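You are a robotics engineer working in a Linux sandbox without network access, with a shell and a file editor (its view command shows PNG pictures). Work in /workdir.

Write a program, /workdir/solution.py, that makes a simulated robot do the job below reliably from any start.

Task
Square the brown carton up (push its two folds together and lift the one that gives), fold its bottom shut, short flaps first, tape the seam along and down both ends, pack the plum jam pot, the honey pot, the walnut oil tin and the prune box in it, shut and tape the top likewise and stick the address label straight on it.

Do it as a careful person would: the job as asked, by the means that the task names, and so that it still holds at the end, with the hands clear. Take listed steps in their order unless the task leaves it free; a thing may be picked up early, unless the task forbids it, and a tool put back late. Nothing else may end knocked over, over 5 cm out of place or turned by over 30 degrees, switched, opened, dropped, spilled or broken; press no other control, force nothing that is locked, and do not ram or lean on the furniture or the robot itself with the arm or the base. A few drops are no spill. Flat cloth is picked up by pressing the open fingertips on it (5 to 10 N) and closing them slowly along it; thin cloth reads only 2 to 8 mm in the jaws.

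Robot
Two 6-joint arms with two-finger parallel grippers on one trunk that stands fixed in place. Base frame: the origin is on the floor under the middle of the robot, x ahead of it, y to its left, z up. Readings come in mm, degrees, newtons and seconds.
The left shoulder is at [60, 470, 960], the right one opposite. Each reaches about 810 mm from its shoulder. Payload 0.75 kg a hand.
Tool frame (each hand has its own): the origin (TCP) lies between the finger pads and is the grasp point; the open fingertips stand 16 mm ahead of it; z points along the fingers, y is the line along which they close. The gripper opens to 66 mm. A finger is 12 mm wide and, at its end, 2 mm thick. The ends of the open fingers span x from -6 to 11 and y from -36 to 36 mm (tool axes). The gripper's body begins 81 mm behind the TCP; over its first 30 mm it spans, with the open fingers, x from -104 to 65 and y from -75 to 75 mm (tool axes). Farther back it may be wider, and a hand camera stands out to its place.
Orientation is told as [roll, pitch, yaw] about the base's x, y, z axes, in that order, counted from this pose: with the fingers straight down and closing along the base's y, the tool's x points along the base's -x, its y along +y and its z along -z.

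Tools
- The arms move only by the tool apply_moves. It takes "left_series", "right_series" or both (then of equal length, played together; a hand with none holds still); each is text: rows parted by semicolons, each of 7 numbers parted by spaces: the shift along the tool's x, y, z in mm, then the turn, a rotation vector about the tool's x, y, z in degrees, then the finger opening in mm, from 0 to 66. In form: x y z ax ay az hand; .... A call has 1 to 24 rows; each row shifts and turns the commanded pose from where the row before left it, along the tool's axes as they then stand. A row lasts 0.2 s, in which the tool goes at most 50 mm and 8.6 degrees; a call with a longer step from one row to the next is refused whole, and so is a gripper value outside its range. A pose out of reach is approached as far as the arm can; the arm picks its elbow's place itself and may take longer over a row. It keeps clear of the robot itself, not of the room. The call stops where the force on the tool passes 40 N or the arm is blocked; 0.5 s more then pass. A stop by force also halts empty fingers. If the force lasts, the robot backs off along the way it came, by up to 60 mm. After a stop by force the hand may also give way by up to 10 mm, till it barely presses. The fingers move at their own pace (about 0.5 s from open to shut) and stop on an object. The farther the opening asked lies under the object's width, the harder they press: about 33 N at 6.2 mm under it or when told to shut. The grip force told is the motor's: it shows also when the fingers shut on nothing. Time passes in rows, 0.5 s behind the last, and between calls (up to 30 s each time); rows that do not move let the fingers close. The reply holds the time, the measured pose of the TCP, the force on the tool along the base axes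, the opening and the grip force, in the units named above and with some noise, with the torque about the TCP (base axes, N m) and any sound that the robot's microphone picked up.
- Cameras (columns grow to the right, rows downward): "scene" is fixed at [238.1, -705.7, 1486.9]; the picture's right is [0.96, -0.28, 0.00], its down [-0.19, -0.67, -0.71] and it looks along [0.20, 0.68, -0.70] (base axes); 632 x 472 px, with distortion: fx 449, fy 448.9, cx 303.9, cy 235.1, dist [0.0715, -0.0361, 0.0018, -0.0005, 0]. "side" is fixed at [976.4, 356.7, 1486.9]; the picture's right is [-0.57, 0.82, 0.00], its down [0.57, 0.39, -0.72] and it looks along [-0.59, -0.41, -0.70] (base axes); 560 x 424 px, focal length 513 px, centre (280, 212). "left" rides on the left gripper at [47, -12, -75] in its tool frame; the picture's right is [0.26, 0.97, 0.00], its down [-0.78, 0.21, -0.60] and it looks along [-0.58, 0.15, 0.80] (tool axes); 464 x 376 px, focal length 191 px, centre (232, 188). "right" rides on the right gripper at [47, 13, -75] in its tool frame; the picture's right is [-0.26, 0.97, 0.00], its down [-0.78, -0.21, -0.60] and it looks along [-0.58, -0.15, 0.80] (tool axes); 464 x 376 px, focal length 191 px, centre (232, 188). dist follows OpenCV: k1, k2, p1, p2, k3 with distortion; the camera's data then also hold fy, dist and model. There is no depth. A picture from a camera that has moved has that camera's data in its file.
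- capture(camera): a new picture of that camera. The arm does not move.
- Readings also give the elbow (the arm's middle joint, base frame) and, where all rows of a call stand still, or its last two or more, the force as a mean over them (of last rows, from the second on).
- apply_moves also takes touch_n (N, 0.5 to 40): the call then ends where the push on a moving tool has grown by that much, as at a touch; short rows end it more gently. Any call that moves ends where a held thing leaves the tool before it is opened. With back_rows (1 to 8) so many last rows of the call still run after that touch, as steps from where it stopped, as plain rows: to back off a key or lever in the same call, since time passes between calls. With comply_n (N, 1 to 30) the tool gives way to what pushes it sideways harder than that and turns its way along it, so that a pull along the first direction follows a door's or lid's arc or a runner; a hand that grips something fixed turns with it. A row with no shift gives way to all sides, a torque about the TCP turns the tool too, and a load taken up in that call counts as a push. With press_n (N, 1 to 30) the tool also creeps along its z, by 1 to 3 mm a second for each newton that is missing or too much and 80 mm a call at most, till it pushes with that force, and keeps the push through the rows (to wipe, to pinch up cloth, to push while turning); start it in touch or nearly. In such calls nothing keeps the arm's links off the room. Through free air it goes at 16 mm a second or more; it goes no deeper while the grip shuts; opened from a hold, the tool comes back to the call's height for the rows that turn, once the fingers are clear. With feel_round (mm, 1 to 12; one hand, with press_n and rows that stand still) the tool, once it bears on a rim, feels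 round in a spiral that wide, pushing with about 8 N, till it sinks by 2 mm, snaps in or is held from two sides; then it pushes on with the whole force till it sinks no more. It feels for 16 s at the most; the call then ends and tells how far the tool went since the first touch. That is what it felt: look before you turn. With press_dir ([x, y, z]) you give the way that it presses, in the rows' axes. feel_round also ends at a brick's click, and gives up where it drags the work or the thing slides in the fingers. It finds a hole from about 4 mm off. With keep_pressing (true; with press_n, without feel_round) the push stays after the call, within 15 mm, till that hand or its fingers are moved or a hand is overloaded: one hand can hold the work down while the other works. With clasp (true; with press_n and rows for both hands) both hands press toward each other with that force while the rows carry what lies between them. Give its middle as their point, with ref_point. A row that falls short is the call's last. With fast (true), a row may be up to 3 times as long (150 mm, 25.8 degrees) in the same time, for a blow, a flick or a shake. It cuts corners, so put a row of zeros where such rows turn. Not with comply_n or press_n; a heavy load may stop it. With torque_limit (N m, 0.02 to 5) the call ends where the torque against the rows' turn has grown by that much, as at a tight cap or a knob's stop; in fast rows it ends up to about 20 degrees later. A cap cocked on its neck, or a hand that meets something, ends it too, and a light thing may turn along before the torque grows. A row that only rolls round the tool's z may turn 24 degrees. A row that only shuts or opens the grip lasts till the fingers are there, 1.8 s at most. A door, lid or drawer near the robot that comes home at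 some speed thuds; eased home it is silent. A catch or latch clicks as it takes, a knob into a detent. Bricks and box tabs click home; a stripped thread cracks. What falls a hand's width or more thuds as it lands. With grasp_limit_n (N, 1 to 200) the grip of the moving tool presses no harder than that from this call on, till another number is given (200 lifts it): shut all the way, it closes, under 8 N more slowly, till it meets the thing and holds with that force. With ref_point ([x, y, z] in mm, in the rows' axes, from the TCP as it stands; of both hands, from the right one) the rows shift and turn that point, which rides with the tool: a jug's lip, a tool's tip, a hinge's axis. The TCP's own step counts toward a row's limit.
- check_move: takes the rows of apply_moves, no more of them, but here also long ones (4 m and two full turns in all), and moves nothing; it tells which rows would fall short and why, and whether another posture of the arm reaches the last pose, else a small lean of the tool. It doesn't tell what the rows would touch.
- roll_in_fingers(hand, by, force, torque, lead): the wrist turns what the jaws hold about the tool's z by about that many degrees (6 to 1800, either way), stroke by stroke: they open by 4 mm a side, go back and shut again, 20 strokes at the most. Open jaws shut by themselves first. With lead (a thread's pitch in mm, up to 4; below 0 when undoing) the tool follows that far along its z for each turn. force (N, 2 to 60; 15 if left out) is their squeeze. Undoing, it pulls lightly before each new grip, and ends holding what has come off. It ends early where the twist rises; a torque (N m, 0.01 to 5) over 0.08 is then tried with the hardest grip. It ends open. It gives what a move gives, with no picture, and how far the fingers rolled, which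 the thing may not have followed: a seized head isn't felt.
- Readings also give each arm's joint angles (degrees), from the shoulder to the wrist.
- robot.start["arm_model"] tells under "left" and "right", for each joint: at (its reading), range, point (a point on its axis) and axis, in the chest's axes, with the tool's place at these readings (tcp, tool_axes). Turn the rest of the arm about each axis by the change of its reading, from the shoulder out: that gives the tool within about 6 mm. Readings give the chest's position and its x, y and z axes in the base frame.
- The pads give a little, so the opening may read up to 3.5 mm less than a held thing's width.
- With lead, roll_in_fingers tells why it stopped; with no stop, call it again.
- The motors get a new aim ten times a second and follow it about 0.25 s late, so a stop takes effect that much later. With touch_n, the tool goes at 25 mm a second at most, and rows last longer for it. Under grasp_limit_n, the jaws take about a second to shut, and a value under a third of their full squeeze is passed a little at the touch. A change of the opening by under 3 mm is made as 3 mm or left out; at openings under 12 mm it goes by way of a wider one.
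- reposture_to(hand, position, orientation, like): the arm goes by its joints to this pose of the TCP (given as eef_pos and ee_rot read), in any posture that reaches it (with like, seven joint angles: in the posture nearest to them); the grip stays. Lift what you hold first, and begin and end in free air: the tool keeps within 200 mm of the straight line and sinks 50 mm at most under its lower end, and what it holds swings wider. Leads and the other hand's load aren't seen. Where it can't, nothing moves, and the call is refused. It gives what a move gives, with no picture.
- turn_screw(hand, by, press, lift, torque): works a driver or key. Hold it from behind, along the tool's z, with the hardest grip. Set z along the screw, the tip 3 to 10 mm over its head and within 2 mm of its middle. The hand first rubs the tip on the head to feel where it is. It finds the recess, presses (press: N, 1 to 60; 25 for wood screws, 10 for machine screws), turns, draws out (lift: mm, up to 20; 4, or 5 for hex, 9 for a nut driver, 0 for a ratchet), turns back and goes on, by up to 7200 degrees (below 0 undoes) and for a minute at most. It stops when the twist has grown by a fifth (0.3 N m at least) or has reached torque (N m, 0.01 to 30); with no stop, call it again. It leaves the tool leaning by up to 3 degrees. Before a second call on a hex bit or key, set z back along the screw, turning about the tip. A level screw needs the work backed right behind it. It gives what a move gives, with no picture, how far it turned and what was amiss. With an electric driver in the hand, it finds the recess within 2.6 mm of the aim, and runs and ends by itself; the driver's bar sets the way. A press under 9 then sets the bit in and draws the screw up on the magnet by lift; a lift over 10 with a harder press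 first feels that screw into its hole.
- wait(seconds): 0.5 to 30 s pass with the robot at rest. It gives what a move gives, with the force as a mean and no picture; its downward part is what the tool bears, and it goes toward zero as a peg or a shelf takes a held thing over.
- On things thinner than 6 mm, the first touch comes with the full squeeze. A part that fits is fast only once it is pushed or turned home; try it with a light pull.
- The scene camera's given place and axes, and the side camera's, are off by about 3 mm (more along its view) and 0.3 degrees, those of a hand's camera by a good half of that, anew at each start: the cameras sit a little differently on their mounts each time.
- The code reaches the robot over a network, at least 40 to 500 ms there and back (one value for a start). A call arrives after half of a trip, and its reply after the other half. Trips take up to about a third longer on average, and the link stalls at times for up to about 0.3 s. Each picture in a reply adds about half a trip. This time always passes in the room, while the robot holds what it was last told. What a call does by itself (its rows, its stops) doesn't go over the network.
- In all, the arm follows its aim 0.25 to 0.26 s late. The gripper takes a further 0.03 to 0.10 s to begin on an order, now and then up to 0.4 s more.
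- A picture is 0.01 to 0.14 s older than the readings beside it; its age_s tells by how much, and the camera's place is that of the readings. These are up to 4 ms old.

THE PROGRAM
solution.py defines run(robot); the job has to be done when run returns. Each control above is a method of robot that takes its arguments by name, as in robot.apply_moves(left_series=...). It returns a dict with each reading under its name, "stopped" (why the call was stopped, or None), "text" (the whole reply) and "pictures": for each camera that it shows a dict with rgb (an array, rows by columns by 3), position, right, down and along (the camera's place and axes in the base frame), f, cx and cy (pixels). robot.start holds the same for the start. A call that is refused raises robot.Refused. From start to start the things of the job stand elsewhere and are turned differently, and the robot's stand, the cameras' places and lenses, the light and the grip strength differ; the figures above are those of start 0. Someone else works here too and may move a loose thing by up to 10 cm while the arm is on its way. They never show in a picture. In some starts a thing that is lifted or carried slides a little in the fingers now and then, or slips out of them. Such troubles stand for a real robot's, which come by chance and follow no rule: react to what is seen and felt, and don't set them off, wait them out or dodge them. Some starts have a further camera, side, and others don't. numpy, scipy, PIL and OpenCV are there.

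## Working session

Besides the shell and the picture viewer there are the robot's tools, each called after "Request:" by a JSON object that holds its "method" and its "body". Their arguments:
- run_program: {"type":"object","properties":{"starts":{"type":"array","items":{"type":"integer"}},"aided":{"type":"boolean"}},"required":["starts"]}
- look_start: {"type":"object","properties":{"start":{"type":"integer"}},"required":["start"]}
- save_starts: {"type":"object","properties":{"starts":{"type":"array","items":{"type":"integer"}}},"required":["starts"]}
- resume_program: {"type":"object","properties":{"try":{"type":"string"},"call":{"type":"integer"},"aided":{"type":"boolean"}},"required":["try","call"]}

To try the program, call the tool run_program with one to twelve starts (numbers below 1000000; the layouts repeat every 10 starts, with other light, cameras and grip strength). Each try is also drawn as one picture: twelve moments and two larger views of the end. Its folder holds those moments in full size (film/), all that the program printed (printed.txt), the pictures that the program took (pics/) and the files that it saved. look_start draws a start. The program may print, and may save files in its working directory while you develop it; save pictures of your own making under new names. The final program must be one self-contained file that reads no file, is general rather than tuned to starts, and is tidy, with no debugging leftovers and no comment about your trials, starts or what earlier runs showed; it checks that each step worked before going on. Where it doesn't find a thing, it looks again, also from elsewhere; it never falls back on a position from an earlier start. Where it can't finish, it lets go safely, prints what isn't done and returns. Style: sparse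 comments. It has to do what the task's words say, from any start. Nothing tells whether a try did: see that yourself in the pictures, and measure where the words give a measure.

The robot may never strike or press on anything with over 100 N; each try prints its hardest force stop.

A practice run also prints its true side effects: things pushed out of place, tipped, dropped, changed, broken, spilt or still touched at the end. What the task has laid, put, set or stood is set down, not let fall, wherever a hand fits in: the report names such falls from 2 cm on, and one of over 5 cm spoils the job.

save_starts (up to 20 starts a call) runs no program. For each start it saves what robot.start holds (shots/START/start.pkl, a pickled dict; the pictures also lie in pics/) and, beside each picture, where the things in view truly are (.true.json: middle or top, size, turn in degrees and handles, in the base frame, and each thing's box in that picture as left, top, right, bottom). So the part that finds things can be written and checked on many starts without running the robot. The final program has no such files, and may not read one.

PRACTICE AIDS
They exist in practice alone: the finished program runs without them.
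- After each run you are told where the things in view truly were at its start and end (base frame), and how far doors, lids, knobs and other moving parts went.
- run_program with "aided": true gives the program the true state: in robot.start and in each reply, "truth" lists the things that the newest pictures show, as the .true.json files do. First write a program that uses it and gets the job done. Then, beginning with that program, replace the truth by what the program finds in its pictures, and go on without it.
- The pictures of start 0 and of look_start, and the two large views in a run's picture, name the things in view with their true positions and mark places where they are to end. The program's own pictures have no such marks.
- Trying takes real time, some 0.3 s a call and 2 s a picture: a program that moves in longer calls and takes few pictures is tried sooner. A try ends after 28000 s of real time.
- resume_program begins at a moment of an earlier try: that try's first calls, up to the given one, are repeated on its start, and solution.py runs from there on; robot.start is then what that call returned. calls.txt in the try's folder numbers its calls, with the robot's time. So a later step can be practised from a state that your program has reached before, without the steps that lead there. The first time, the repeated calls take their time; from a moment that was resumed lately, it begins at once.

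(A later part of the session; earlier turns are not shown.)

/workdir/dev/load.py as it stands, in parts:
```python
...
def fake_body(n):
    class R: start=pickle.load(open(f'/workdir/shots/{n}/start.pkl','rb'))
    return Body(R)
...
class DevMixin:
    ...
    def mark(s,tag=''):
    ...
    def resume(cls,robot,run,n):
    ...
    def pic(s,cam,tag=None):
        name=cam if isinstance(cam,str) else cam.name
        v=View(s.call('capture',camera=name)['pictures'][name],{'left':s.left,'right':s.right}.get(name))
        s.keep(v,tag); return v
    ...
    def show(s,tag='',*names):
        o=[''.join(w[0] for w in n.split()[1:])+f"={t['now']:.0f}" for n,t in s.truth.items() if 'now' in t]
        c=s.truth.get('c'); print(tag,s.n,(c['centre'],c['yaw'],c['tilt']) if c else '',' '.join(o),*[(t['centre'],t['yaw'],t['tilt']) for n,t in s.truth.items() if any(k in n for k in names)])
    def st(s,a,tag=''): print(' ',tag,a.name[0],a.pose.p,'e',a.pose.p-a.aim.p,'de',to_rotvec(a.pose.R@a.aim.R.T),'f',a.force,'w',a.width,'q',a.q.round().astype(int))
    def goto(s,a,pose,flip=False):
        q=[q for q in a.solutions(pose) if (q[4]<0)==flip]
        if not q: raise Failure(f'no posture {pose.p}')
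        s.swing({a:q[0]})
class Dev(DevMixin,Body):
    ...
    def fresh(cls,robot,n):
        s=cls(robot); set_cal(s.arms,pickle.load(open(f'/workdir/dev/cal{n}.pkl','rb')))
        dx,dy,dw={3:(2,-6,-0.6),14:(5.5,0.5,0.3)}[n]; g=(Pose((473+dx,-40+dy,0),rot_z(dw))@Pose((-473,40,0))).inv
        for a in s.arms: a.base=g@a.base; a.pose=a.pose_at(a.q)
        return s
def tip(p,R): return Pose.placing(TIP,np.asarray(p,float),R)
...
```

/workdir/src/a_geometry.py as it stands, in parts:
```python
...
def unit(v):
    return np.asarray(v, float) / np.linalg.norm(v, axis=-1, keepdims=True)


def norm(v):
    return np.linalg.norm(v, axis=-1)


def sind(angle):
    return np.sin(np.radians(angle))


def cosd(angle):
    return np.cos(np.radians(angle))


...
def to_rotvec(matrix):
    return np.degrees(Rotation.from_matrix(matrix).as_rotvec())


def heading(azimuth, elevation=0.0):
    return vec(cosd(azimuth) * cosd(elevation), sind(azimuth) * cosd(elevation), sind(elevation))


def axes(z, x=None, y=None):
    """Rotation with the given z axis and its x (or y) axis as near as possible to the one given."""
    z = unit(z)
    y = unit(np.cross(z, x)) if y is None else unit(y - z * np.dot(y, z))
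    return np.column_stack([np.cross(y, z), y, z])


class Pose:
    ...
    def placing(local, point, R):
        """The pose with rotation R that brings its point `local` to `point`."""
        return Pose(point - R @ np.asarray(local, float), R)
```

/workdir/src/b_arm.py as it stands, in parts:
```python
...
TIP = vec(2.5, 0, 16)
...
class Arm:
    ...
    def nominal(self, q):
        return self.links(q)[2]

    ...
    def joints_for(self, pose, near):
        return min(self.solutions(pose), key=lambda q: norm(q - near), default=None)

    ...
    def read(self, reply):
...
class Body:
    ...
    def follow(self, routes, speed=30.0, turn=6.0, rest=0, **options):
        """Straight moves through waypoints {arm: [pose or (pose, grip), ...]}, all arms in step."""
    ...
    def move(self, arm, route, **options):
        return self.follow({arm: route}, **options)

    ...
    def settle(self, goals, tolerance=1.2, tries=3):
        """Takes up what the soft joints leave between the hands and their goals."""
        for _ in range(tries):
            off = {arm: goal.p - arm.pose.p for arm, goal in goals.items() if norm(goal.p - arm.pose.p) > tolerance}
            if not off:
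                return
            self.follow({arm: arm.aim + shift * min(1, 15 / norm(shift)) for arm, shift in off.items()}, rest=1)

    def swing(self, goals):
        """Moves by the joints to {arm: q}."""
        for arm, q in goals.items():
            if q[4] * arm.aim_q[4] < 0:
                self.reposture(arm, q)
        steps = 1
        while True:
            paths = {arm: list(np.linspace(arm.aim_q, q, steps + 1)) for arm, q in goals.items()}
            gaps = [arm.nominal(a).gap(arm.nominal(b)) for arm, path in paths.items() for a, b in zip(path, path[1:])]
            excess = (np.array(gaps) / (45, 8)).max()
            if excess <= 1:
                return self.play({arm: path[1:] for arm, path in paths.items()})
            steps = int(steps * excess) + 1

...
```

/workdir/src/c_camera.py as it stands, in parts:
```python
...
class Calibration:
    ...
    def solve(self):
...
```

View /workdir/tmp/a.png

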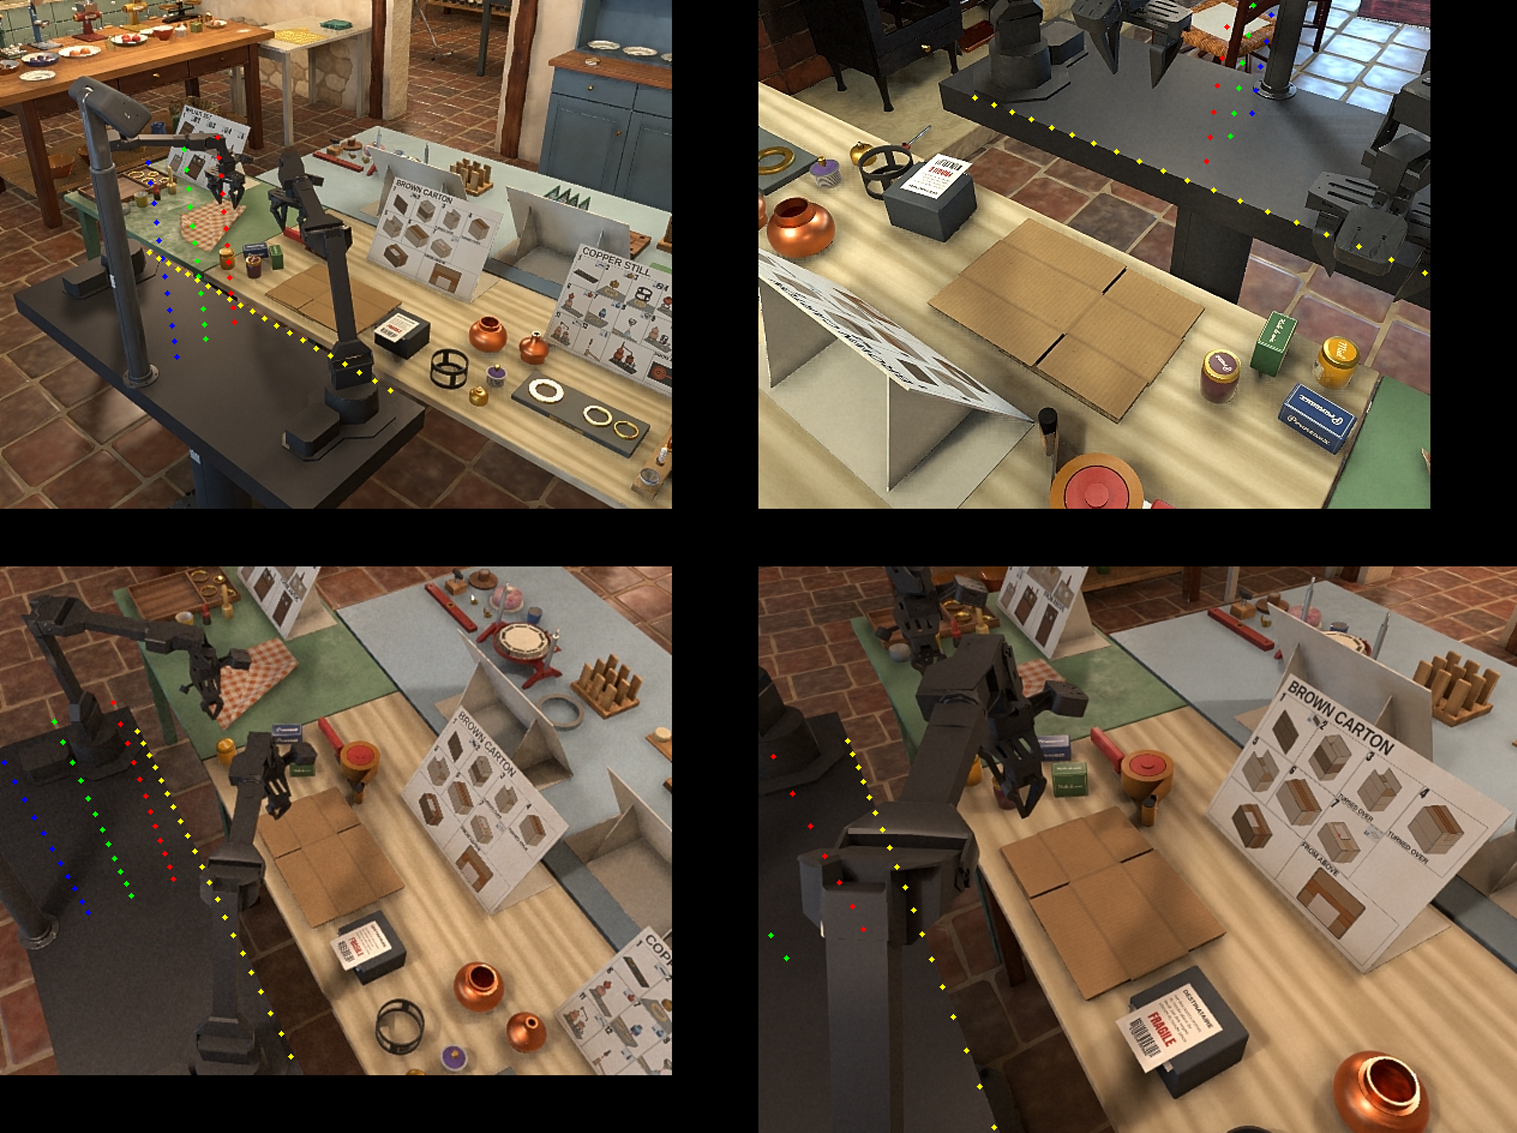

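```bash
cd /workdir; cat > tmp/t.py <<'E'
exec(open('/workdir/dev/load.py').read())
np.set_printoptions(precision=2)
def jac(a,q):
    P=a.nominal(q); J=[]
    for e in np.eye(6):
        Q=a.nominal(q+0.01*e); J.append(np.r_[(Q.p-P.p)/1000,np.radians(to_rotvec(Q.R@P.R.T))]/np.radians(0.01))
    return np.array(J).T
for n in (3,14):
    b=fake_body(n); log=pickle.load(open(f'runs/012_start{n}/state_187.pkl','rb'))['mem']['log']
    for a,sl in ((b.left,slice(1,60,2)),(b.right,slice(61,120,2))):
        T=[];D=[]
        for l in log[sl]:
            w=l[a.name]; qc=a.joints_for(Pose(w['cp'],w['cR']),w['q']); T.append(jac(a,w['q']).T@np.r_[w['f'],w['tq']]); D.append(qc-w['q'])
        T=np.array(T);D=np.array(D)
        print(n,a.name,'tau sd',T.std(0),'mean',T.mean(0),'max',np.abs(T).max(0)); print('   K Nm/deg',np.array([np.polyfit(D[:,j],T[:,j],1)[0] for j in range(6)]),'corr',np.array([np.corrcoef(D[:,j],T[:,j])[0,1] for j in range(6)]))
print(np.c_[D,T][:14])
E
python tmp/t.py
```

```text
3 left tau sd [0.71 0.67 3.2  0.21 2.36 0.05] mean [0.08 0.61 0.45 0.04 0.25 0.01] max [2.12 2.42 4.34 0.53 4.18 0.13]
   K Nm/deg [-0.47 -0.04 -5.   -0.13  0.59  0.06] corr [-0.09 -0.03 -0.59 -0.18  0.07  0.36]
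3 right tau sd [0.8  1.   3.1  0.2  2.38 0.04] mean [-0.09  0.49  0.07  0.    0.11 -0.  ] max [2.54 2.31 4.52 0.51 4.25 0.1 ]
   K Nm/deg [-1.18  0.05 -4.01 -0.28  2.6  -0.07] corr [-0.21  0.04 -0.64 -0.38  0.37 -0.47]
14 left tau sd [0.7  0.66 3.26 0.2  2.38 0.04] mean [ 0.03  0.63  0.65  0.03  0.38 -0.  ] max [2.03 2.13 4.42 0.58 4.14 0.1 ]
   K Nm/deg [ 0.17  0.23 -4.28 -0.25  0.64  0.02] corr [ 0.03  0.22 -0.55 -0.31  0.09  0.13]
14 right tau sd [0.76 1.07 3.17 0.19 2.45 0.04] mean [-0.14  0.37  0.08  0.03  0.21  0.  ] max [2.05 2.39 4.58 0.45 4.37 0.11]
   K Nm/deg [ 1.21  0.07 -2.34 -0.19  0.48 -0.04] corr [ 0.21  0.04 -0.41 -0.35  0.06 -0.4 ]
[[ 0.15  0.37 -0.16 -0.37 -0.02 -0.1  -0.67  0.92  3.69  0.23  2.36  0.04]
 [-0.14 -0.06  0.45 -0.42 -0.   -0.22  0.24  1.9   4.08 -0.12  3.49  0.09]
 [ 0.21 -0.81  0.43 -0.01 -0.17 -0.18 -0.02 -0.02 -3.89 -0.08 -2.84 -0.01]
 [ 0.02  0.21  0.63 -0.37 -0.19  0.17 -0.01 -1.61 -1.24 -0.12  0.11 -0.04]
 [-0.02 -0.52 -0.04 -0.41  0.55 -0.09 -0.21  0.14 -3.21  0.05 -2.38 -0.  ]
 [ 0.09  0.53 -0.59 -0.9   0.23  0.32 -0.36 -0.37  1.26  0.07  1.27  0.04]
 [ 0.1   0.32  0.6  -0.15  0.07  0.23 -0.23 -1.18 -0.83 -0.09 -0.01  0.03]
 [ 0.14 -0.65 -0.02 -0.26 -0.02  0.09 -0.55  0.03 -3.67  0.15 -2.49  0.01]
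 [ 0.14  0.6  -0.37 -0.38  0.37  0.   -0.58  0.65  3.46  0.15  2.18  0.03]
 [ 0.27 -0.44 -0.09 -0.55  0.48  0.6   0.57  0.23 -3.36 -0.15 -2.19  0.04]
 [-0.06  0.55 -0.59 -0.11  0.12  0.31 -0.01  0.74  3.69 -0.12  2.63 -0.03]
 [ 0.37 -0.14 -1.32 -0.87  0.84  0.6  -0.02  2.12  2.34  0.27  0.79 -0.03]
 [ 0.05  0.44  0.28 -0.27 -0.21  0.64  0.09 -1.62 -0.89  0.    0.28 -0.02]
 [-0.03 -0.98  0.47 -0.56 -0.24  0.22 -0.02  0.05 -3.75  0.05 -2.6   0.01]]
```

```bash
cd /workdir; cat > tmp/t.py <<'E'
exec(open('/workdir/dev/load.py').read())
np.set_printoptions(precision=2)
def jac(a,q):
    P=a.nominal(q); J=[]
    for e in np.eye(6):
        Q=a.nominal(q+0.01*e); J.append(np.r_[(Q.p-P.p)/1000,np.radians(to_rotvec(Q.R@P.R.T))]/np.radians(0.01))
    return np.array(J).T
Kp=vec(43,265,227,10,37,10.4)
for run,n in (('014_start3',8),('014_start3',19),('015_start3',27),('015_start3',42),('016_start3',25),('019_start3',22)):
    b=Dev.resume(None,run,n)
    for a in b.arms:
        d=a.aim_q-a.q; J=jac(a,a.q); t=Kp*np.radians(d)
        print(run,n,a.name,'dq',d,'tau',t,'JtF',-J[:3].T@a.force,'F',a.force,'Fest',-np.linalg.lstsq(J[:3].T,t,rcond=None)[0])
E
python tmp/t.py; grep -l . runs/0{05,06,07,08,09,10,11}*/state* | head -30
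```

```text
014_start3 8 left dq [ 0.13 -0.05  0.38 -0.3  -0.86  0.27] tau [ 0.1  -0.25  1.51 -0.05 -0.56  0.05] JtF [ 0.02  0.56 -1.94  0.08 -1.73  0.  ] F [-10.41   3.78   4.35] Fest [ 2.88 -0.95 -0.8 ]
014_start3 8 right dq [ 0.53  0.22 -0.8  -0.69  0.37  0.39] tau [ 0.4   1.03 -3.16 -0.12  0.24  0.07] JtF [-0.14  0.02  1.9  -0.13  1.18  0.  ] F [5.44 2.27 2.13] Fest [-5.96 -2.58 -2.71]
014_start3 19 left dq [ 0.07 -2.45  0.77  0.07 -0.96  0.32] tau [  0.05 -11.31   3.04   0.01  -0.62   0.06] JtF [ 0.47 -3.96  1.12  0.1   1.98  0.  ] F [13.3  -4.39 -9.85] Fest [ 23.84  -9.62 -23.16]
014_start3 19 right dq [ 0.53  0.32 -0.9  -0.69  0.47  0.49] tau [ 0.4   1.49 -3.56 -0.12  0.3   0.09] JtF [-0.03 -0.14  0.9  -0.04  0.67  0.  ] F [3.18 1.13 0.6 ] Fest [-7.26 -2.98 -2.35]
015_start3 27 left dq [-0.16 -0.18 -0.1  -0.81 -0.58  2.31] tau [-0.12 -0.84 -0.39 -0.14 -0.38  0.42] JtF [-0.48  0.71  0.55  0.08  0.17  0.  ] F [-0.51 -0.61  1.18] Fest [-0.01 -0.03 -1.25]
015_start3 27 right dq [-0.05  0.53  0.19  0.01 -0.31 -0.37] tau [-0.04  2.46  0.77  0.   -0.2  -0.07] JtF [ 0.36  1.9   1.48 -0.25 -0.34  0.  ] F [1.06 0.02 3.66] Fest [-1.94 -2.03  5.49]
015_start3 42 left dq [-0.58 -0.32  0.93 -1.22 -0.63 -2.29] tau [-0.44 -1.49  3.68 -0.21 -0.41 -0.42] JtF [-1.22  0.81  2.98  0.4  -0.26  0.  ] F [ 5.34 -7.28  1.03] Fest [ 12.99 -11.57  -3.48]
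015_start3 42 right dq [-0.05  0.43 -0.01 -0.09 -0.31 -0.27] tau [-0.04  2.   -0.02 -0.02 -0.2  -0.05] JtF [ 0.15  1.23  0.56 -0.09 -0.24  0.  ] F [-0.41 -0.81  2.7 ] Fest [-3.17 -3.14  5.  ]
016_start3 25 left dq [ 1.37  0.67  1.15  0.56 -0.08 -0.14] tau [ 1.03  3.1   4.56  0.1  -0.05 -0.03] JtF [1.46 5.39 2.86 0.13 0.57 0.  ] F [1.31 1.97 8.59] Fest [ 5.37 -3.84  3.7 ]
016_start3 25 right dq [-0.02 -0.99  0.42  0.1  -0.07 -0.2 ] tau [-0.01 -4.59  1.68  0.02 -0.05 -0.04] JtF [-1.07 -1.98  1.51  0.4   1.59  0.  ] F [ 4.38  8.04 -6.84] Fest [  9.16   8.18 -11.72]
019_start3 22 left dq [ 0.   0.   0.   0.  -0.1  0. ] tau [ 0.    0.    0.    0.   -0.06  0.  ] JtF [ 0.5   0.16 -0.61 -0.08 -0.63  0.  ] F [-1.17  3.43  1.1 ] Fest [-0.09  0.16  0.07]
019_start3 22 right dq [ 0.4   2.17  0.86 -2.08  0.14  0.39] tau [ 0.3  10.03  3.41 -0.36  0.09  0.07] JtF [ 0.71  0.67  1.84 -0.24  0.95  0.  ] F [ 5.36  3.15 -0.82] Fest [-5.29 -5.75 18.95]
runs/005_start3/state_20.pkl
runs/005_start3/state_7.pkl
runs/007_start3/state_7.pkl
runs/011_start3/state_18.pkl
runs/011_start3/state_7.pklgrep: runs/006*/state*: No such file or directory
grep: runs/008*/state*: No such file or directory
grep: runs/009*/state*: No such file or directory
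grep: runs/010*/state*: No such file or directory
```

```bash
cd /workdir; cat >> tmp/t.py <<'E'
print()
b=fake_body(3)
for a,q,e,de in ((b.right,[34,49,79,50,33,-1],[7.7,5.4,22.3],[2.2,-.7,-.8]),(b.left,[48,59,53,10,47,-140],[5.6,-2.4,14.4],[-.6,-.9,-.1]),(b.left,[20,38,78,8,44,-81],[-2.3,1.3,-22.2],[1,2.4,-.5]),(b.left,[55,30,92,-95,25,-31],[4.3,-1.4,15.8],[-3.1,-.2,1.8]),(b.left,[42,12,112,-103,13,-34],[-1.1,-.3,-18.3],[2.1,.6,-.8])):
    J=jac(a,np.array(q,float)); dq=np.linalg.solve(J,np.r_[np.array(e)/1000,np.radians(de)])
    print('dq',np.degrees(dq),'lever',J[2],'model dq/10N',np.degrees(10*J[2]/Kp),'model e',(J@(10*J[2]/Kp))[:3]*1000,e)
E
python tmp/t.py | tail -5
```

```text
dq [-0.29 -1.65 -0.71  1.27  0.72  0.21] lever [ 0.   -0.59 -0.33  0.07 -0.02  0.  ] model dq/10N [ 0.   -1.28 -0.82  3.76 -0.28  0.  ] model e [ 8.79 10.72 22.23] [7.7, 5.4, 22.3]
dq [-0.18 -0.82 -1.06 -0.34  0.84 -0.02] lever [ 0.   -0.64 -0.35  0.02 -0.07  0.  ] model dq/10N [ 0.   -1.38 -0.88  1.35 -1.08  0.  ] model e [  6.49 -11.61  22.66] [5.6, -2.4, 14.4]
dq [-0.07  2.8  -1.17 -0.02  1.02 -0.47] lever [ 0.   -0.57 -0.34  0.02 -0.07  0.  ] model dq/10N [ 0.   -1.23 -0.85  1.   -1.04  0.  ] model e [ 9.48 -5.61 18.84] [-2.3, 1.3, -22.2]
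dq [-0.04 -0.76 -1.09  0.71  0.71  1.76] lever [ 0.   -0.61 -0.41 -0.07  0.06  0.  ] model dq/10N [ 0.   -1.33 -1.04 -4.09  0.9   0.  ] model e [ 5.98 -4.52 27.68] [4.3, -1.4, 15.8]
dq [ 0.1   1.79  0.52 -3.21  0.17  1.91] lever [ 0.   -0.54 -0.42 -0.04  0.06  0.  ] model dq/10N [ 0.   -1.16 -1.05 -2.08  0.95  0.  ] model e [ 5.82 -1.5  20.81] [-1.1, -0.3, -18.3]
```

```bash
cd /workdir; python - <<'E'
s=open('src/b_arm.py').read()
s=s.replace('''    def swing(self, goals):''','''    def lead(self, routes, limit=35.0, speed=6.0, **options):
        """Follows waypoints against a load, aiming ahead by as much as the hands have lagged."""
        lag = {arm: np.zeros(3) for arm in routes}
        for goals in zip(*routes.values()):
            if not self.follow({arm: goal + lag[arm] for arm, goal in zip(routes, goals)}, speed=speed, **options):
                return False
            for arm, goal in zip(routes, goals):
                lag[arm] = lag[arm] + 0.7 * (goal.p - arm.pose.p)
                lag[arm] *= min(1, limit / max(norm(lag[arm]), 1e-6))
        return True

    def bear_down(self, arm, depth):
        """Aims below what the hand touches, and inward so that the yielding arm does not skid."""
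        outward = unit((arm.pose.p - arm.shoulder) * vec(1, 1, 0))
        return self.move(arm, arm.aim - depth * (Z + 0.35 * outward), speed=6)

    def swing(self, goals):''')
open('src/b_arm.py','w').write(s)
E
cat > solution.py <<'E'
exec(open('/workdir/dev/load.py').read())
def run(robot):
    b=Dev.fresh(robot,3); L=b.left; R=b.right
    def snap(t,cam='side'): b.pic(cam); b.show(t)
    RL=axes(heading(-70,-55),x=-X); hold=vec(478,-45,752)
    RS=axes(heading(0,-38),x=Y)
    def low(g): return vec(2.5,-g/2-1,16)
    def sp(x,z,y=-90,g=66): return Pose.placing(low(g),vec(x,y,z),RS)
    b.goto(R,sp(320,860)); b.goto(L,tip(hold+80*Z,RL)); b.move(L,(tip(hold+15*Z,RL),0)); b.move(L,tip(hold-2*Z,RL),speed=5); b.bear_down(L,28); b.st(L); print(L.pose@TIP); snap('hold')
    b.move(R,sp(330,760),speed=15); b.move(R,sp(335,744),speed=5,rest=1); b.settle({R:sp(335,744)}); print(R.pose@low(66))
    b.move(R,R.aim+18*X,speed=4,rest=2); print(R.pose@low(66)); snap('under',R)
    def arc(a,r=65,g=66,y=-90): return sp(422.5-r*cosd(a),748+r*sind(a),y,g)
    b.lead({R:[arc(a) for a in (4,10,20,30,40,50)]}); print(R.pose@low(66),R.force); b.st(R); snap('a50',R)
    b.move(R,(R.aim+arc(50,g=30).p-arc(50).p,30),speed=8)
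    b.lead({R:[arc(a,62,30) for a in (52,62,72,82,92,100)]}); print(R.pose@low(30),R.force); b.st(R); snap('a100',R)
    b.move(R,R.aim-70*X,speed=10,rest=2); snap('released'); b.move(R,R.aim+vec(0,-150,80))
    b.move(L,tip(hold+100*Z+50*Y,RL)); snap('free'); b.mark('turned')
E
python dev/dry.py
```

```text
dry ok
```

Request:
{"method": "run_program", "body": {"starts": [3], "aided": true}}

```text
start 3: the program ran to its end; ended at 47 s after 35 calls; force stops 0; side effects: none; picture: runs/020_start3/film.png
truly, at the start (base frame, mm): brown carton middle [473.0, 35.0, 742.0], turned -90.0 degrees; plum jam pot middle [407.0, 255.0, 771.0], turned -152.0 degrees; brown carton inside top [428.0, 35.0, 818.0], turned -90.0 degrees; honey pot middle [384.0, 364.0, 771.0], turned 133.0 degrees; walnut oil tin middle [505.0, 248.0, 770.0], turned 145.0 degrees; prune box middle [498.0, 345.0, 760.0], turned 54.0 degrees; address label middle [410.0, -340.0, 815.0], turned -90.0 degrees; brown carton back bottom flap middle [384.0, -115.0, 751.0], turned to 0.0 degrees (shut 90.0, open 0.0); brown carton left bottom flap middle [388.0, 70.0, 748.0], turned to 0.0 degrees (shut 90.0, open 0.0); brown carton right bottom flap middle [388.0, -150.0, 744.0], turned to -0.0 degrees (shut 90.0, open 0.0); brown carton front bottom flap middle [384.0, 35.0, 742.0], turned to 0.0 degrees (shut 90.0, open 0.0); brown carton left wall middle [473.0, 70.0, 748.0], turned to 2.0 degrees (shut 90.0, open 0.0); brown carton back wall middle [473.0, -115.0, 751.0], turned to 178.0 degrees (shut 90.0, open 0.0); brown carton right wall middle [473.0, -150.0, 744.0], turned to 2.0 degrees (shut 90.0, open 0.0); brown carton left top flap middle [558.0, 70.0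, 748.0], turned to 0.0 degrees (shut 90.0, open 0.0); red tape gun middle [677.0, 211.0, 769.0], turned -90.0 degrees
truly, at the end (base frame, mm): brown carton middle [467.0, 53.0, 742.0], turned -91.0 degrees; plum jam pot middle [407.0, 255.0, 771.0], turned -152.0 degrees; brown carton inside top [423.0, 54.0, 818.0], turned -91.0 degrees; honey pot middle [384.0, 364.0, 771.0], turned 133.0 degrees; walnut oil tin middle [505.0, 248.0, 770.0], turned 145.0 degrees; prune box middle [498.0, 345.0, 760.0], turned 54.0 degrees; address label middle [410.0, -340.0, 815.0], turned -90.0 degrees; brown carton left wall middle [468.0, 88.0, 748.0], turned to 2.0 degrees (shut 90.0, open 0.0); brown carton front top flap middle [556.0, 52.0, 742.0], turned to 0.3 degrees (shut 90.0, open 0.0); brown carton left top flap middle [553.0, 87.0, 748.0], turned to 0.0 degrees (shut 90.0, open 0.0); brown carton back wall middle [465.0, -97.0, 751.0], turned to 178.0 degrees (shut 90.0, open 0.0); brown carton front bottom flap middle [379.0, 55.0, 742.0], turned to 0.1 degrees (shut 90.0, open 0.0); brown carton left bottom flap middle [383.0, 90.0, 748.0], turned to 0.0 degrees (shut 90.0, open 0.0); brown carton back bottom flap middle [381.0, -95.0, 769.0], turned to -28.4 degrees (shut 90.0, open 0.0); brown carton back top flap middle [554.0, -98.0, 751.0], turned to 0.0 degrees (shut 90.0, open 0.0); label feeder middle [436.0, -340.0, 777.0], turned -90.0 degrees
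truly, parts that move: brown carton back bottom flap turns from 90 (shut) to 0 (open) degrees: 0 at the start, -59.7 to 0 on the way, -28.4 at the end; brown carton left bottom flap turns from 90 (shut) to 0 (open) degrees: 0 at the start, 0 to 0 on the way, 0 at the end; brown carton right bottom flap turns from 90 (shut) to 0 (open) degrees: -0 at the start, -0 to -0 on the way, -0 at the end; brown carton front bottom flap turns from 90 (shut) to 0 (open) degrees: 0 at the start, 0 to 0.1 on the way, 0.1 at the end; brown carton left wall turns from 90 (shut) to 0 (open) degrees: 2 at the start, 2 to 2 on the way, 2 at the end; brown carton back wall turns from 90 (shut) to 0 (open) degrees: 178 at the start, 178 to 178 on the way, 178 at the end; brown carton right wall turns from 90 (shut) to 0 (open) degrees: 2 at the start, 2 to 2 on the way, 2 at the end; brown carton left top flap turns from 90 (shut) to 0 (open) degrees: 0 at the start, 0 to 0 on the way, 0 at the end
   l [481.  -39.3 765.9] e [  9.9 -10.7  30.4] de [-2.1 -1.8  0.2] f [ 2.9 -1.5 19.9] w 0.0 q [47 59 59 25 32 29]
[482.1 -48.6 752.7]
hold 7 ([477.0, 31.0, 742.0], -90.0, 0) bw=178 lw=2 ftf=0 rw=2 btf=0 fbf=0 bbf=0 ltf=0 lbf=0
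[335.9 -88.4 744.4]
[353.1 -91.6 743.3]
under 14 ([477.0, 31.0, 742.0], -90.0, 0) bbf=0 rbf=-0 bw=178 lw=2 ftf=0 rw=2 btf=0 fbf=0 ltf=0
[378.6 -90.6 798.5] [ -4.3   0.3 -11.3]
   r [387.9 -91.6 835. ] e [-13.1  -0.4 -17.8] de [-2.1  1.4  0.8] f [ -4.3   0.3 -11.3] w 66.0 q [  66   33  104  -73   47 -149]
a50 21 ([479.0, 31.0, 742.0], -90.0, 0) bbf=-46 bw=178 lw=2 rbf=-0 ftf=0 rw=2 btf=0 fbf=0 ltf=0
[434.2 -89.9 809.4] [-5.  -7.7  3.7]
   r [431.4 -92.5 831.9] e [-0.8  0.2  3.3] de [ 0.2  0.  -0.3] f [-5.  -7.7  3.7] w 29.9 q [  61   36  100  -77   44 -148]
a100 29 ([480.0, 31.0, 742.0], -90.0, 0) bbf=-28 bw=178 lw=2 ftf=0 rbf=-0 rw=2 btf=0 fbf=0 ltf=0
released 31 ([480.0, 31.0, 742.0], -90.0, 0) bbf=-28 bw=178 rbf=-0 lw=2 ftf=0 rw=2 btf=0 fbf=0 ltf=0
free 34 ([467.0, 53.0, 742.0], -91.0, 0) lw=2 ftf=0 ltf=0 bw=178 fbf=0 lbf=0 bbf=-28 btf=0
MARK turned 35
```

```bash
cd /workdir; ls; wc -l src/*.py dev/*.py
```

```text
dev
pics
runs
shots
solution.py
src
start0
tmp
  123 src/a_geometry.py
  210 src/b_arm.py
  124 src/c_camera.py
   43 dev/ba.py
   41 dev/ba2.py
   29 dev/ba3.py
  199 dev/base.py
   27 dev/dry.py
   96 dev/load.py
   21 dev/mont.py
  913 total
```

```bash
cd /workdir; cat src/a_geometry.py src/b_arm.py
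```

```text
import itertools

import cv2
import numpy as np
from scipy import ndimage, sparse
from scipy.optimize import least_squares
from scipy.spatial.transform import Rotation

X, Y, Z = np.eye(3)
DOWN = np.diag([-1.0, 1.0, -1.0])


class Failure(Exception):
    """A step cannot be done."""


def vec(*values):
    return np.array(values, float)


def unit(v):
    return np.asarray(v, float) / np.linalg.norm(v, axis=-1, keepdims=True)


def norm(v):
    return np.linalg.norm(v, axis=-1)


def sind(angle):
    return np.sin(np.radians(angle))


def cosd(angle):
    return np.cos(np.radians(angle))


def atand(y, x):
    return np.degrees(np.arctan2(y, x))


def wrap(angle, period=360.0):
    return (angle + period / 2) % period - period / 2


def rot_x(angle):
    c, s = cosd(angle), sind(angle)
    return np.array([[1, 0, 0], [0, c, -s], [0, s, c]])


def rot_y(angle):
    c, s = cosd(angle), sind(angle)
    return np.array([[c, 0, s], [0, 1, 0], [-s, 0, c]])


def rot_z(angle):
    c, s = cosd(angle), sind(angle)
    return np.array([[c, -s, 0], [s, c, 0], [0, 0, 1]])


def from_rotvec(degrees):
    return cv2.Rodrigues(np.radians(np.asarray(degrees, float)))[0]


def to_rotvec(matrix):
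    return np.degrees(Rotation.from_matrix(matrix).as_rotvec())


def heading(azimuth, elevation=0.0):
    return vec(cosd(azimuth) * cosd(elevation), sind(azimuth) * cosd(elevation), sind(elevation))


def axes(z, x=None, y=None):
    """Rotation with the given z axis and its x (or y) axis as near as possible to the one given."""
    z = unit(z)
    y = unit(np.cross(z, x)) if y is None else unit(y - z * np.dot(y, z))
    return np.column_stack([np.cross(y, z), y, z])


class Pose:
    def __init__(self, p=(0, 0, 0), R=np.eye(3)):
        self.p, self.R = np.array(p, float), np.array(R, float)

    def __matmul__(self, other):
        if isinstance(other, Pose):
            return Pose(self.p + self.R @ other.p, self.R @ other.R)
        return np.asarray(other, float) @ self.R.T + self.p

    def __add__(self, shift):
        return Pose(self.p + shift, self.R)

    def __sub__(self, shift):
        return Pose(self.p - shift, self.R)

    @property
    def inv(self):
        return Pose(-self.R.T @ self.p, self.R.T)

    @property
    def yaw(self):
        return atand(self.R[1, 0], self.R[0, 0])

    def ahead(self, distance):
        return self + distance * self.R[:, 2]

    def turned(self, rotvec, about):
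        R = from_rotvec(rotvec)
        return Pose(about + R @ (self.p - about), R @ self.R)

    def toward(self, other, share):
        turn = to_rotvec(self.R.T @ other.R)
        return Pose(self.p + share * (other.p - self.p), self.R @ from_rotvec(share * turn))

    def gap(self, other):
        return norm(other.p - self.p), norm(to_rotvec(self.R.T @ other.R))

    @staticmethod
    def small(six):
        return Pose(six[:3], from_rotvec(six[3:]))

    @staticmethod
    def placing(local, point, R):
        """The pose with rotation R that brings its point `local` to `point`."""
        return Pose(point - R @ np.asarray(local, float), R)
JOINTS = [0, 1, 3, 4, 5, 6]
TIP = vec(2.5, 0, 16)
OPEN = 66.0


class Arm:
    """Kinematics and state of one arm. Poses are true ones unless they are called nominal."""

    def __init__(self, name, model, chest):
        self.name = name
        points, joint_axes = np.array(model['point'])[JOINTS], np.array(model['axis'])[JOINTS]
        self.range = np.array(model['range'])[JOINTS]
        self.sign = np.sign(joint_axes[0, 2])
        self.shoulder = points[1] + chest
        at = np.array(model['at'])[JOINTS]
        self.upper = (rot_z(self.sign * at[0]) @ rot_y(at[1])).T @ (points[2] - points[1]) * vec(1, 0, 1)
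        self.fore = norm(points[4] - points[2])
        self.hand = norm(model['tcp'] - points[4])
        self.offsets, self.base, self.mount = np.zeros(6), Pose(), Pose()
        self.grip = OPEN

    def links(self, q):
        """Nominal elbow, wrist and tool pose."""
        swing = rot_z(self.sign * q[0])
        forearm = swing @ rot_y(q[1] + q[2])
        elbow = self.shoulder + swing @ rot_y(q[1]) @ self.upper
        wrist = elbow + self.fore * forearm[:, 2]
        R = forearm @ rot_z(self.sign * q[3]) @ rot_y(q[4]) @ rot_z(self.sign * q[5])
        return elbow, wrist, Pose(wrist + self.hand * R[:, 2], R)

    def nominal(self, q):
        return self.links(q)[2]

    def pose_at(self, q):
        return self.base @ self.nominal(q + self.offsets)

    def nominal_solutions(self, pose):
        w = pose.p - self.hand * pose.R[:, 2] - self.shoulder
        upper, reach = norm(self.upper), norm(w)
        cosine = (reach ** 2 - upper ** 2 - self.fore ** 2) / (2 * upper * self.fore)
        if abs(cosine) > 1:
            return []
        bend, crook = np.degrees(np.arccos(cosine)), atand(self.upper[0], self.upper[2])
        swing = atand(w[1], w[0])
        q1 = atand(norm(w[:2]), w[2]) - atand(self.fore * sind(bend), upper + self.fore * cosine) - crook
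        M = (rot_z(swing) @ rot_y(q1 + bend + crook)).T @ pose.R
        a, b, c = atand(M[1, 2], M[0, 2]), atand(norm(M[:2, 2]), M[2, 2]), atand(M[2, 1], -M[2, 0])
        s = self.sign
        return [vec(s * swing, q1, bend + crook, s * wrap(a + flip), -b if flip else b, s * wrap(c + flip))
                for flip in (0, 180)]

    def margin(self, q):
        """Degrees to the nearest joint limit or to the stretched elbow."""
        return min((q - self.range[:, 0]).min(), (self.range[:, 1] - q).min(), q[2] - 15)

    def solutions(self, pose):
        found = [wrap(q - self.offsets) for q in self.nominal_solutions(self.base.inv @ pose)]
        return [q for q in found if self.margin(q) > 1]

    def joints_for(self, pose, near):
        return min(self.solutions(pose), key=lambda q: norm(q - near), default=None)

    def track(self, poses, q):
        """Joints along closely spaced poses, or None where the arm cannot follow them."""
        path = []
        for pose in poses:
            following = self.joints_for(pose, q)
            if following is None or np.abs(following - q).max() > 50:
                return None
            q = following
            path.append(q)
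        return path

    def read(self, reply):
        get = lambda key: reply[f'{self.name}_{key}']
        R = Rotation.from_euler('xyz', get('ee_rot'), degrees=True).as_matrix() @ DOWN
        self.reading = Pose(get('eef_pos'), R)
        self.q = np.array(get('joint angles'))[JOINTS]
        self.pose = self.pose_at(self.q)
        self.force = np.array(reply.get(f'{self.name}_mean force', get('contact_force')))
        self.width = get('grip_width')

    def forget_aim(self):
        self.aim_q, self.aim_nominal = self.q.copy(), self.reading

    @property
    def aim(self):
        return self.pose_at(self.aim_q)

    def rows(self, path, grips):
        text = []
        for q, grip in zip(path, grips):
            step = self.aim_nominal.inv @ self.nominal(q)
            six = np.round(np.r_[step.p, to_rotvec(step.R)], 3)
            self.aim_q, self.aim_nominal, self.grip = q, self.aim_nominal @ Pose.small(six), grip
            text.append(' '.join(f'{value:.3f}' for value in (*six, grip)))
        return '; '.join(text)


class Body:
    """Both arms, with the motions that the job is made of."""

    def __init__(self, robot):
        self.robot = robot
        start = robot.start
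        chest = np.round(start['chest position'])
        self.arms = [Arm(name, start['arm_model'][name], chest) for name in ('left', 'right')]
        self.left, self.right = self.arms
        for arm in self.arms:
            arm.read(start)
            arm.forget_aim()

    def call(self, control, **arguments):
        try:
            reply = getattr(self.robot, control)(**arguments)
        except self.robot.Refused as refusal:
            raise Failure(f'{control} was refused: {refusal}')
        if 'left_eef_pos' in reply:
            for arm in self.arms:
                arm.read(reply)
        return reply

    def play(self, paths, grips=None, **options):
        """Runs joint paths {arm: [q, ...]} of equal length. Returns False if they were stopped."""
        grips = grips or {arm: [arm.grip] * len(path) for arm, path in paths.items()}
        count = len(next(iter(paths.values())))
        for first in range(0, count, 24):
            part = slice(first, first + 24)
            series = {f'{arm.name}_series': arm.rows(path[part], grips[arm][part]) for arm, path in paths.items()}
            reply = self.call('apply_moves', **series, **options)
            if reply['stopped'] or 'out of reach' in reply['text']:
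                for arm in paths:
                    arm.forget_aim()
                return False
        return True

    def follow(self, routes, speed=30.0, turn=6.0, rest=0, **options):
        """Straight moves through waypoints {arm: [pose or (pose, grip), ...]}, all arms in step."""
        routes = {arm: route if isinstance(route, list) else [route] for arm, route in routes.items()}
        paths, grips = {arm: [] for arm in routes}, {arm: [] for arm in routes}
        state = {arm: (arm.aim, arm.grip, arm.aim_q) for arm in routes}
        for goals in zip(*routes.values()):
            goals = {arm: goal if isinstance(goal, tuple) else (goal, state[arm][1]) for arm, goal in zip(routes, goals)}
            gaps = np.array([state[arm][0].gap(goal) for arm, (goal, _) in goals.items()]) / (speed, turn)
            steps = max(1, int(np.ceil(gaps.max() - 1e-3)))
            for arm, (goal, grip) in goals.items():
                start, _, q = state[arm]
                path = arm.track([start.toward(goal, k / steps) for k in range(1, steps + 1)], q)
                if path is None:
                    raise Failure(f'the {arm.name} hand cannot reach {np.round(goal.p)}')
                paths[arm] += path
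                grips[arm] += [grip] * steps
                state[arm] = (goal, grip, path[-1])
        for arm in routes:
            paths[arm] += paths[arm][-1:] * rest
            grips[arm] += grips[arm][-1:] * rest
        return self.play(paths, grips, **options)

    def move(self, arm, route, **options):
        return self.follow({arm: route}, **options)

    def set_grip(self, arm, width, **options):
        return self.play({arm: [arm.aim_q]}, {arm: [width]}, **options)

    def settle(self, goals, tolerance=1.2, tries=3):
        """Takes up what the soft joints leave between the hands and their goals."""
        for _ in range(tries):
            off = {arm: goal.p - arm.pose.p for arm, goal in goals.items() if norm(goal.p - arm.pose.p) > tolerance}
            if not off:
                return
            self.follow({arm: arm.aim + shift * min(1, 15 / norm(shift)) for arm, shift in off.items()}, rest=1)

    def lead(self, routes, limit=35.0, speed=6.0, **options):
        """Follows waypoints against a load, aiming ahead by as much as the hands have lagged."""
        lag = {arm: np.zeros(3) for arm in routes}
        for goals in zip(*routes.values()):
            if not self.follow({arm: goal + lag[arm] for arm, goal in zip(routes, goals)}, speed=speed, **options):
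                return False
            for arm, goal in zip(routes, goals):
                lag[arm] = lag[arm] + 0.7 * (goal.p - arm.pose.p)
                lag[arm] *= min(1, limit / max(norm(lag[arm]), 1e-6))
        return True

    def bear_down(self, arm, depth):
        """Aims below what the hand touches, and inward so that the yielding arm does not skid."""
        outward = unit((arm.pose.p - arm.shoulder) * vec(1, 1, 0))
        return self.move(arm, arm.aim - depth * (Z + 0.35 * outward), speed=6)

    def swing(self, goals):
        """Moves by the joints to {arm: q}."""
        for arm, q in goals.items():
            if q[4] * arm.aim_q[4] < 0:
                self.reposture(arm, q)
        steps = 1
        while True:
            paths = {arm: list(np.linspace(arm.aim_q, q, steps + 1)) for arm, q in goals.items()}
            gaps = [arm.nominal(a).gap(arm.nominal(b)) for arm, path in paths.items() for a, b in zip(path, path[1:])]
            excess = (np.array(gaps) / (45, 8)).max()
            if excess <= 1:
                return self.play({arm: path[1:] for arm, path in paths.items()})
            steps = int(steps * excess) + 1

    def reposture(self, arm, q):
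        goal = arm.nominal(q)
        angles = Rotation.from_matrix(goal.R @ DOWN).as_euler('xyz', degrees=True)
        reply = self.call('reposture_to', hand=arm.name, position=goal.p.tolist(), orientation=angles.tolist(),
                          like=np.insert(q, 2, 0).tolist())
        arm.aim_q, arm.aim_nominal = q, goal
        if reply['stopped']:
            arm.forget_aim()
```

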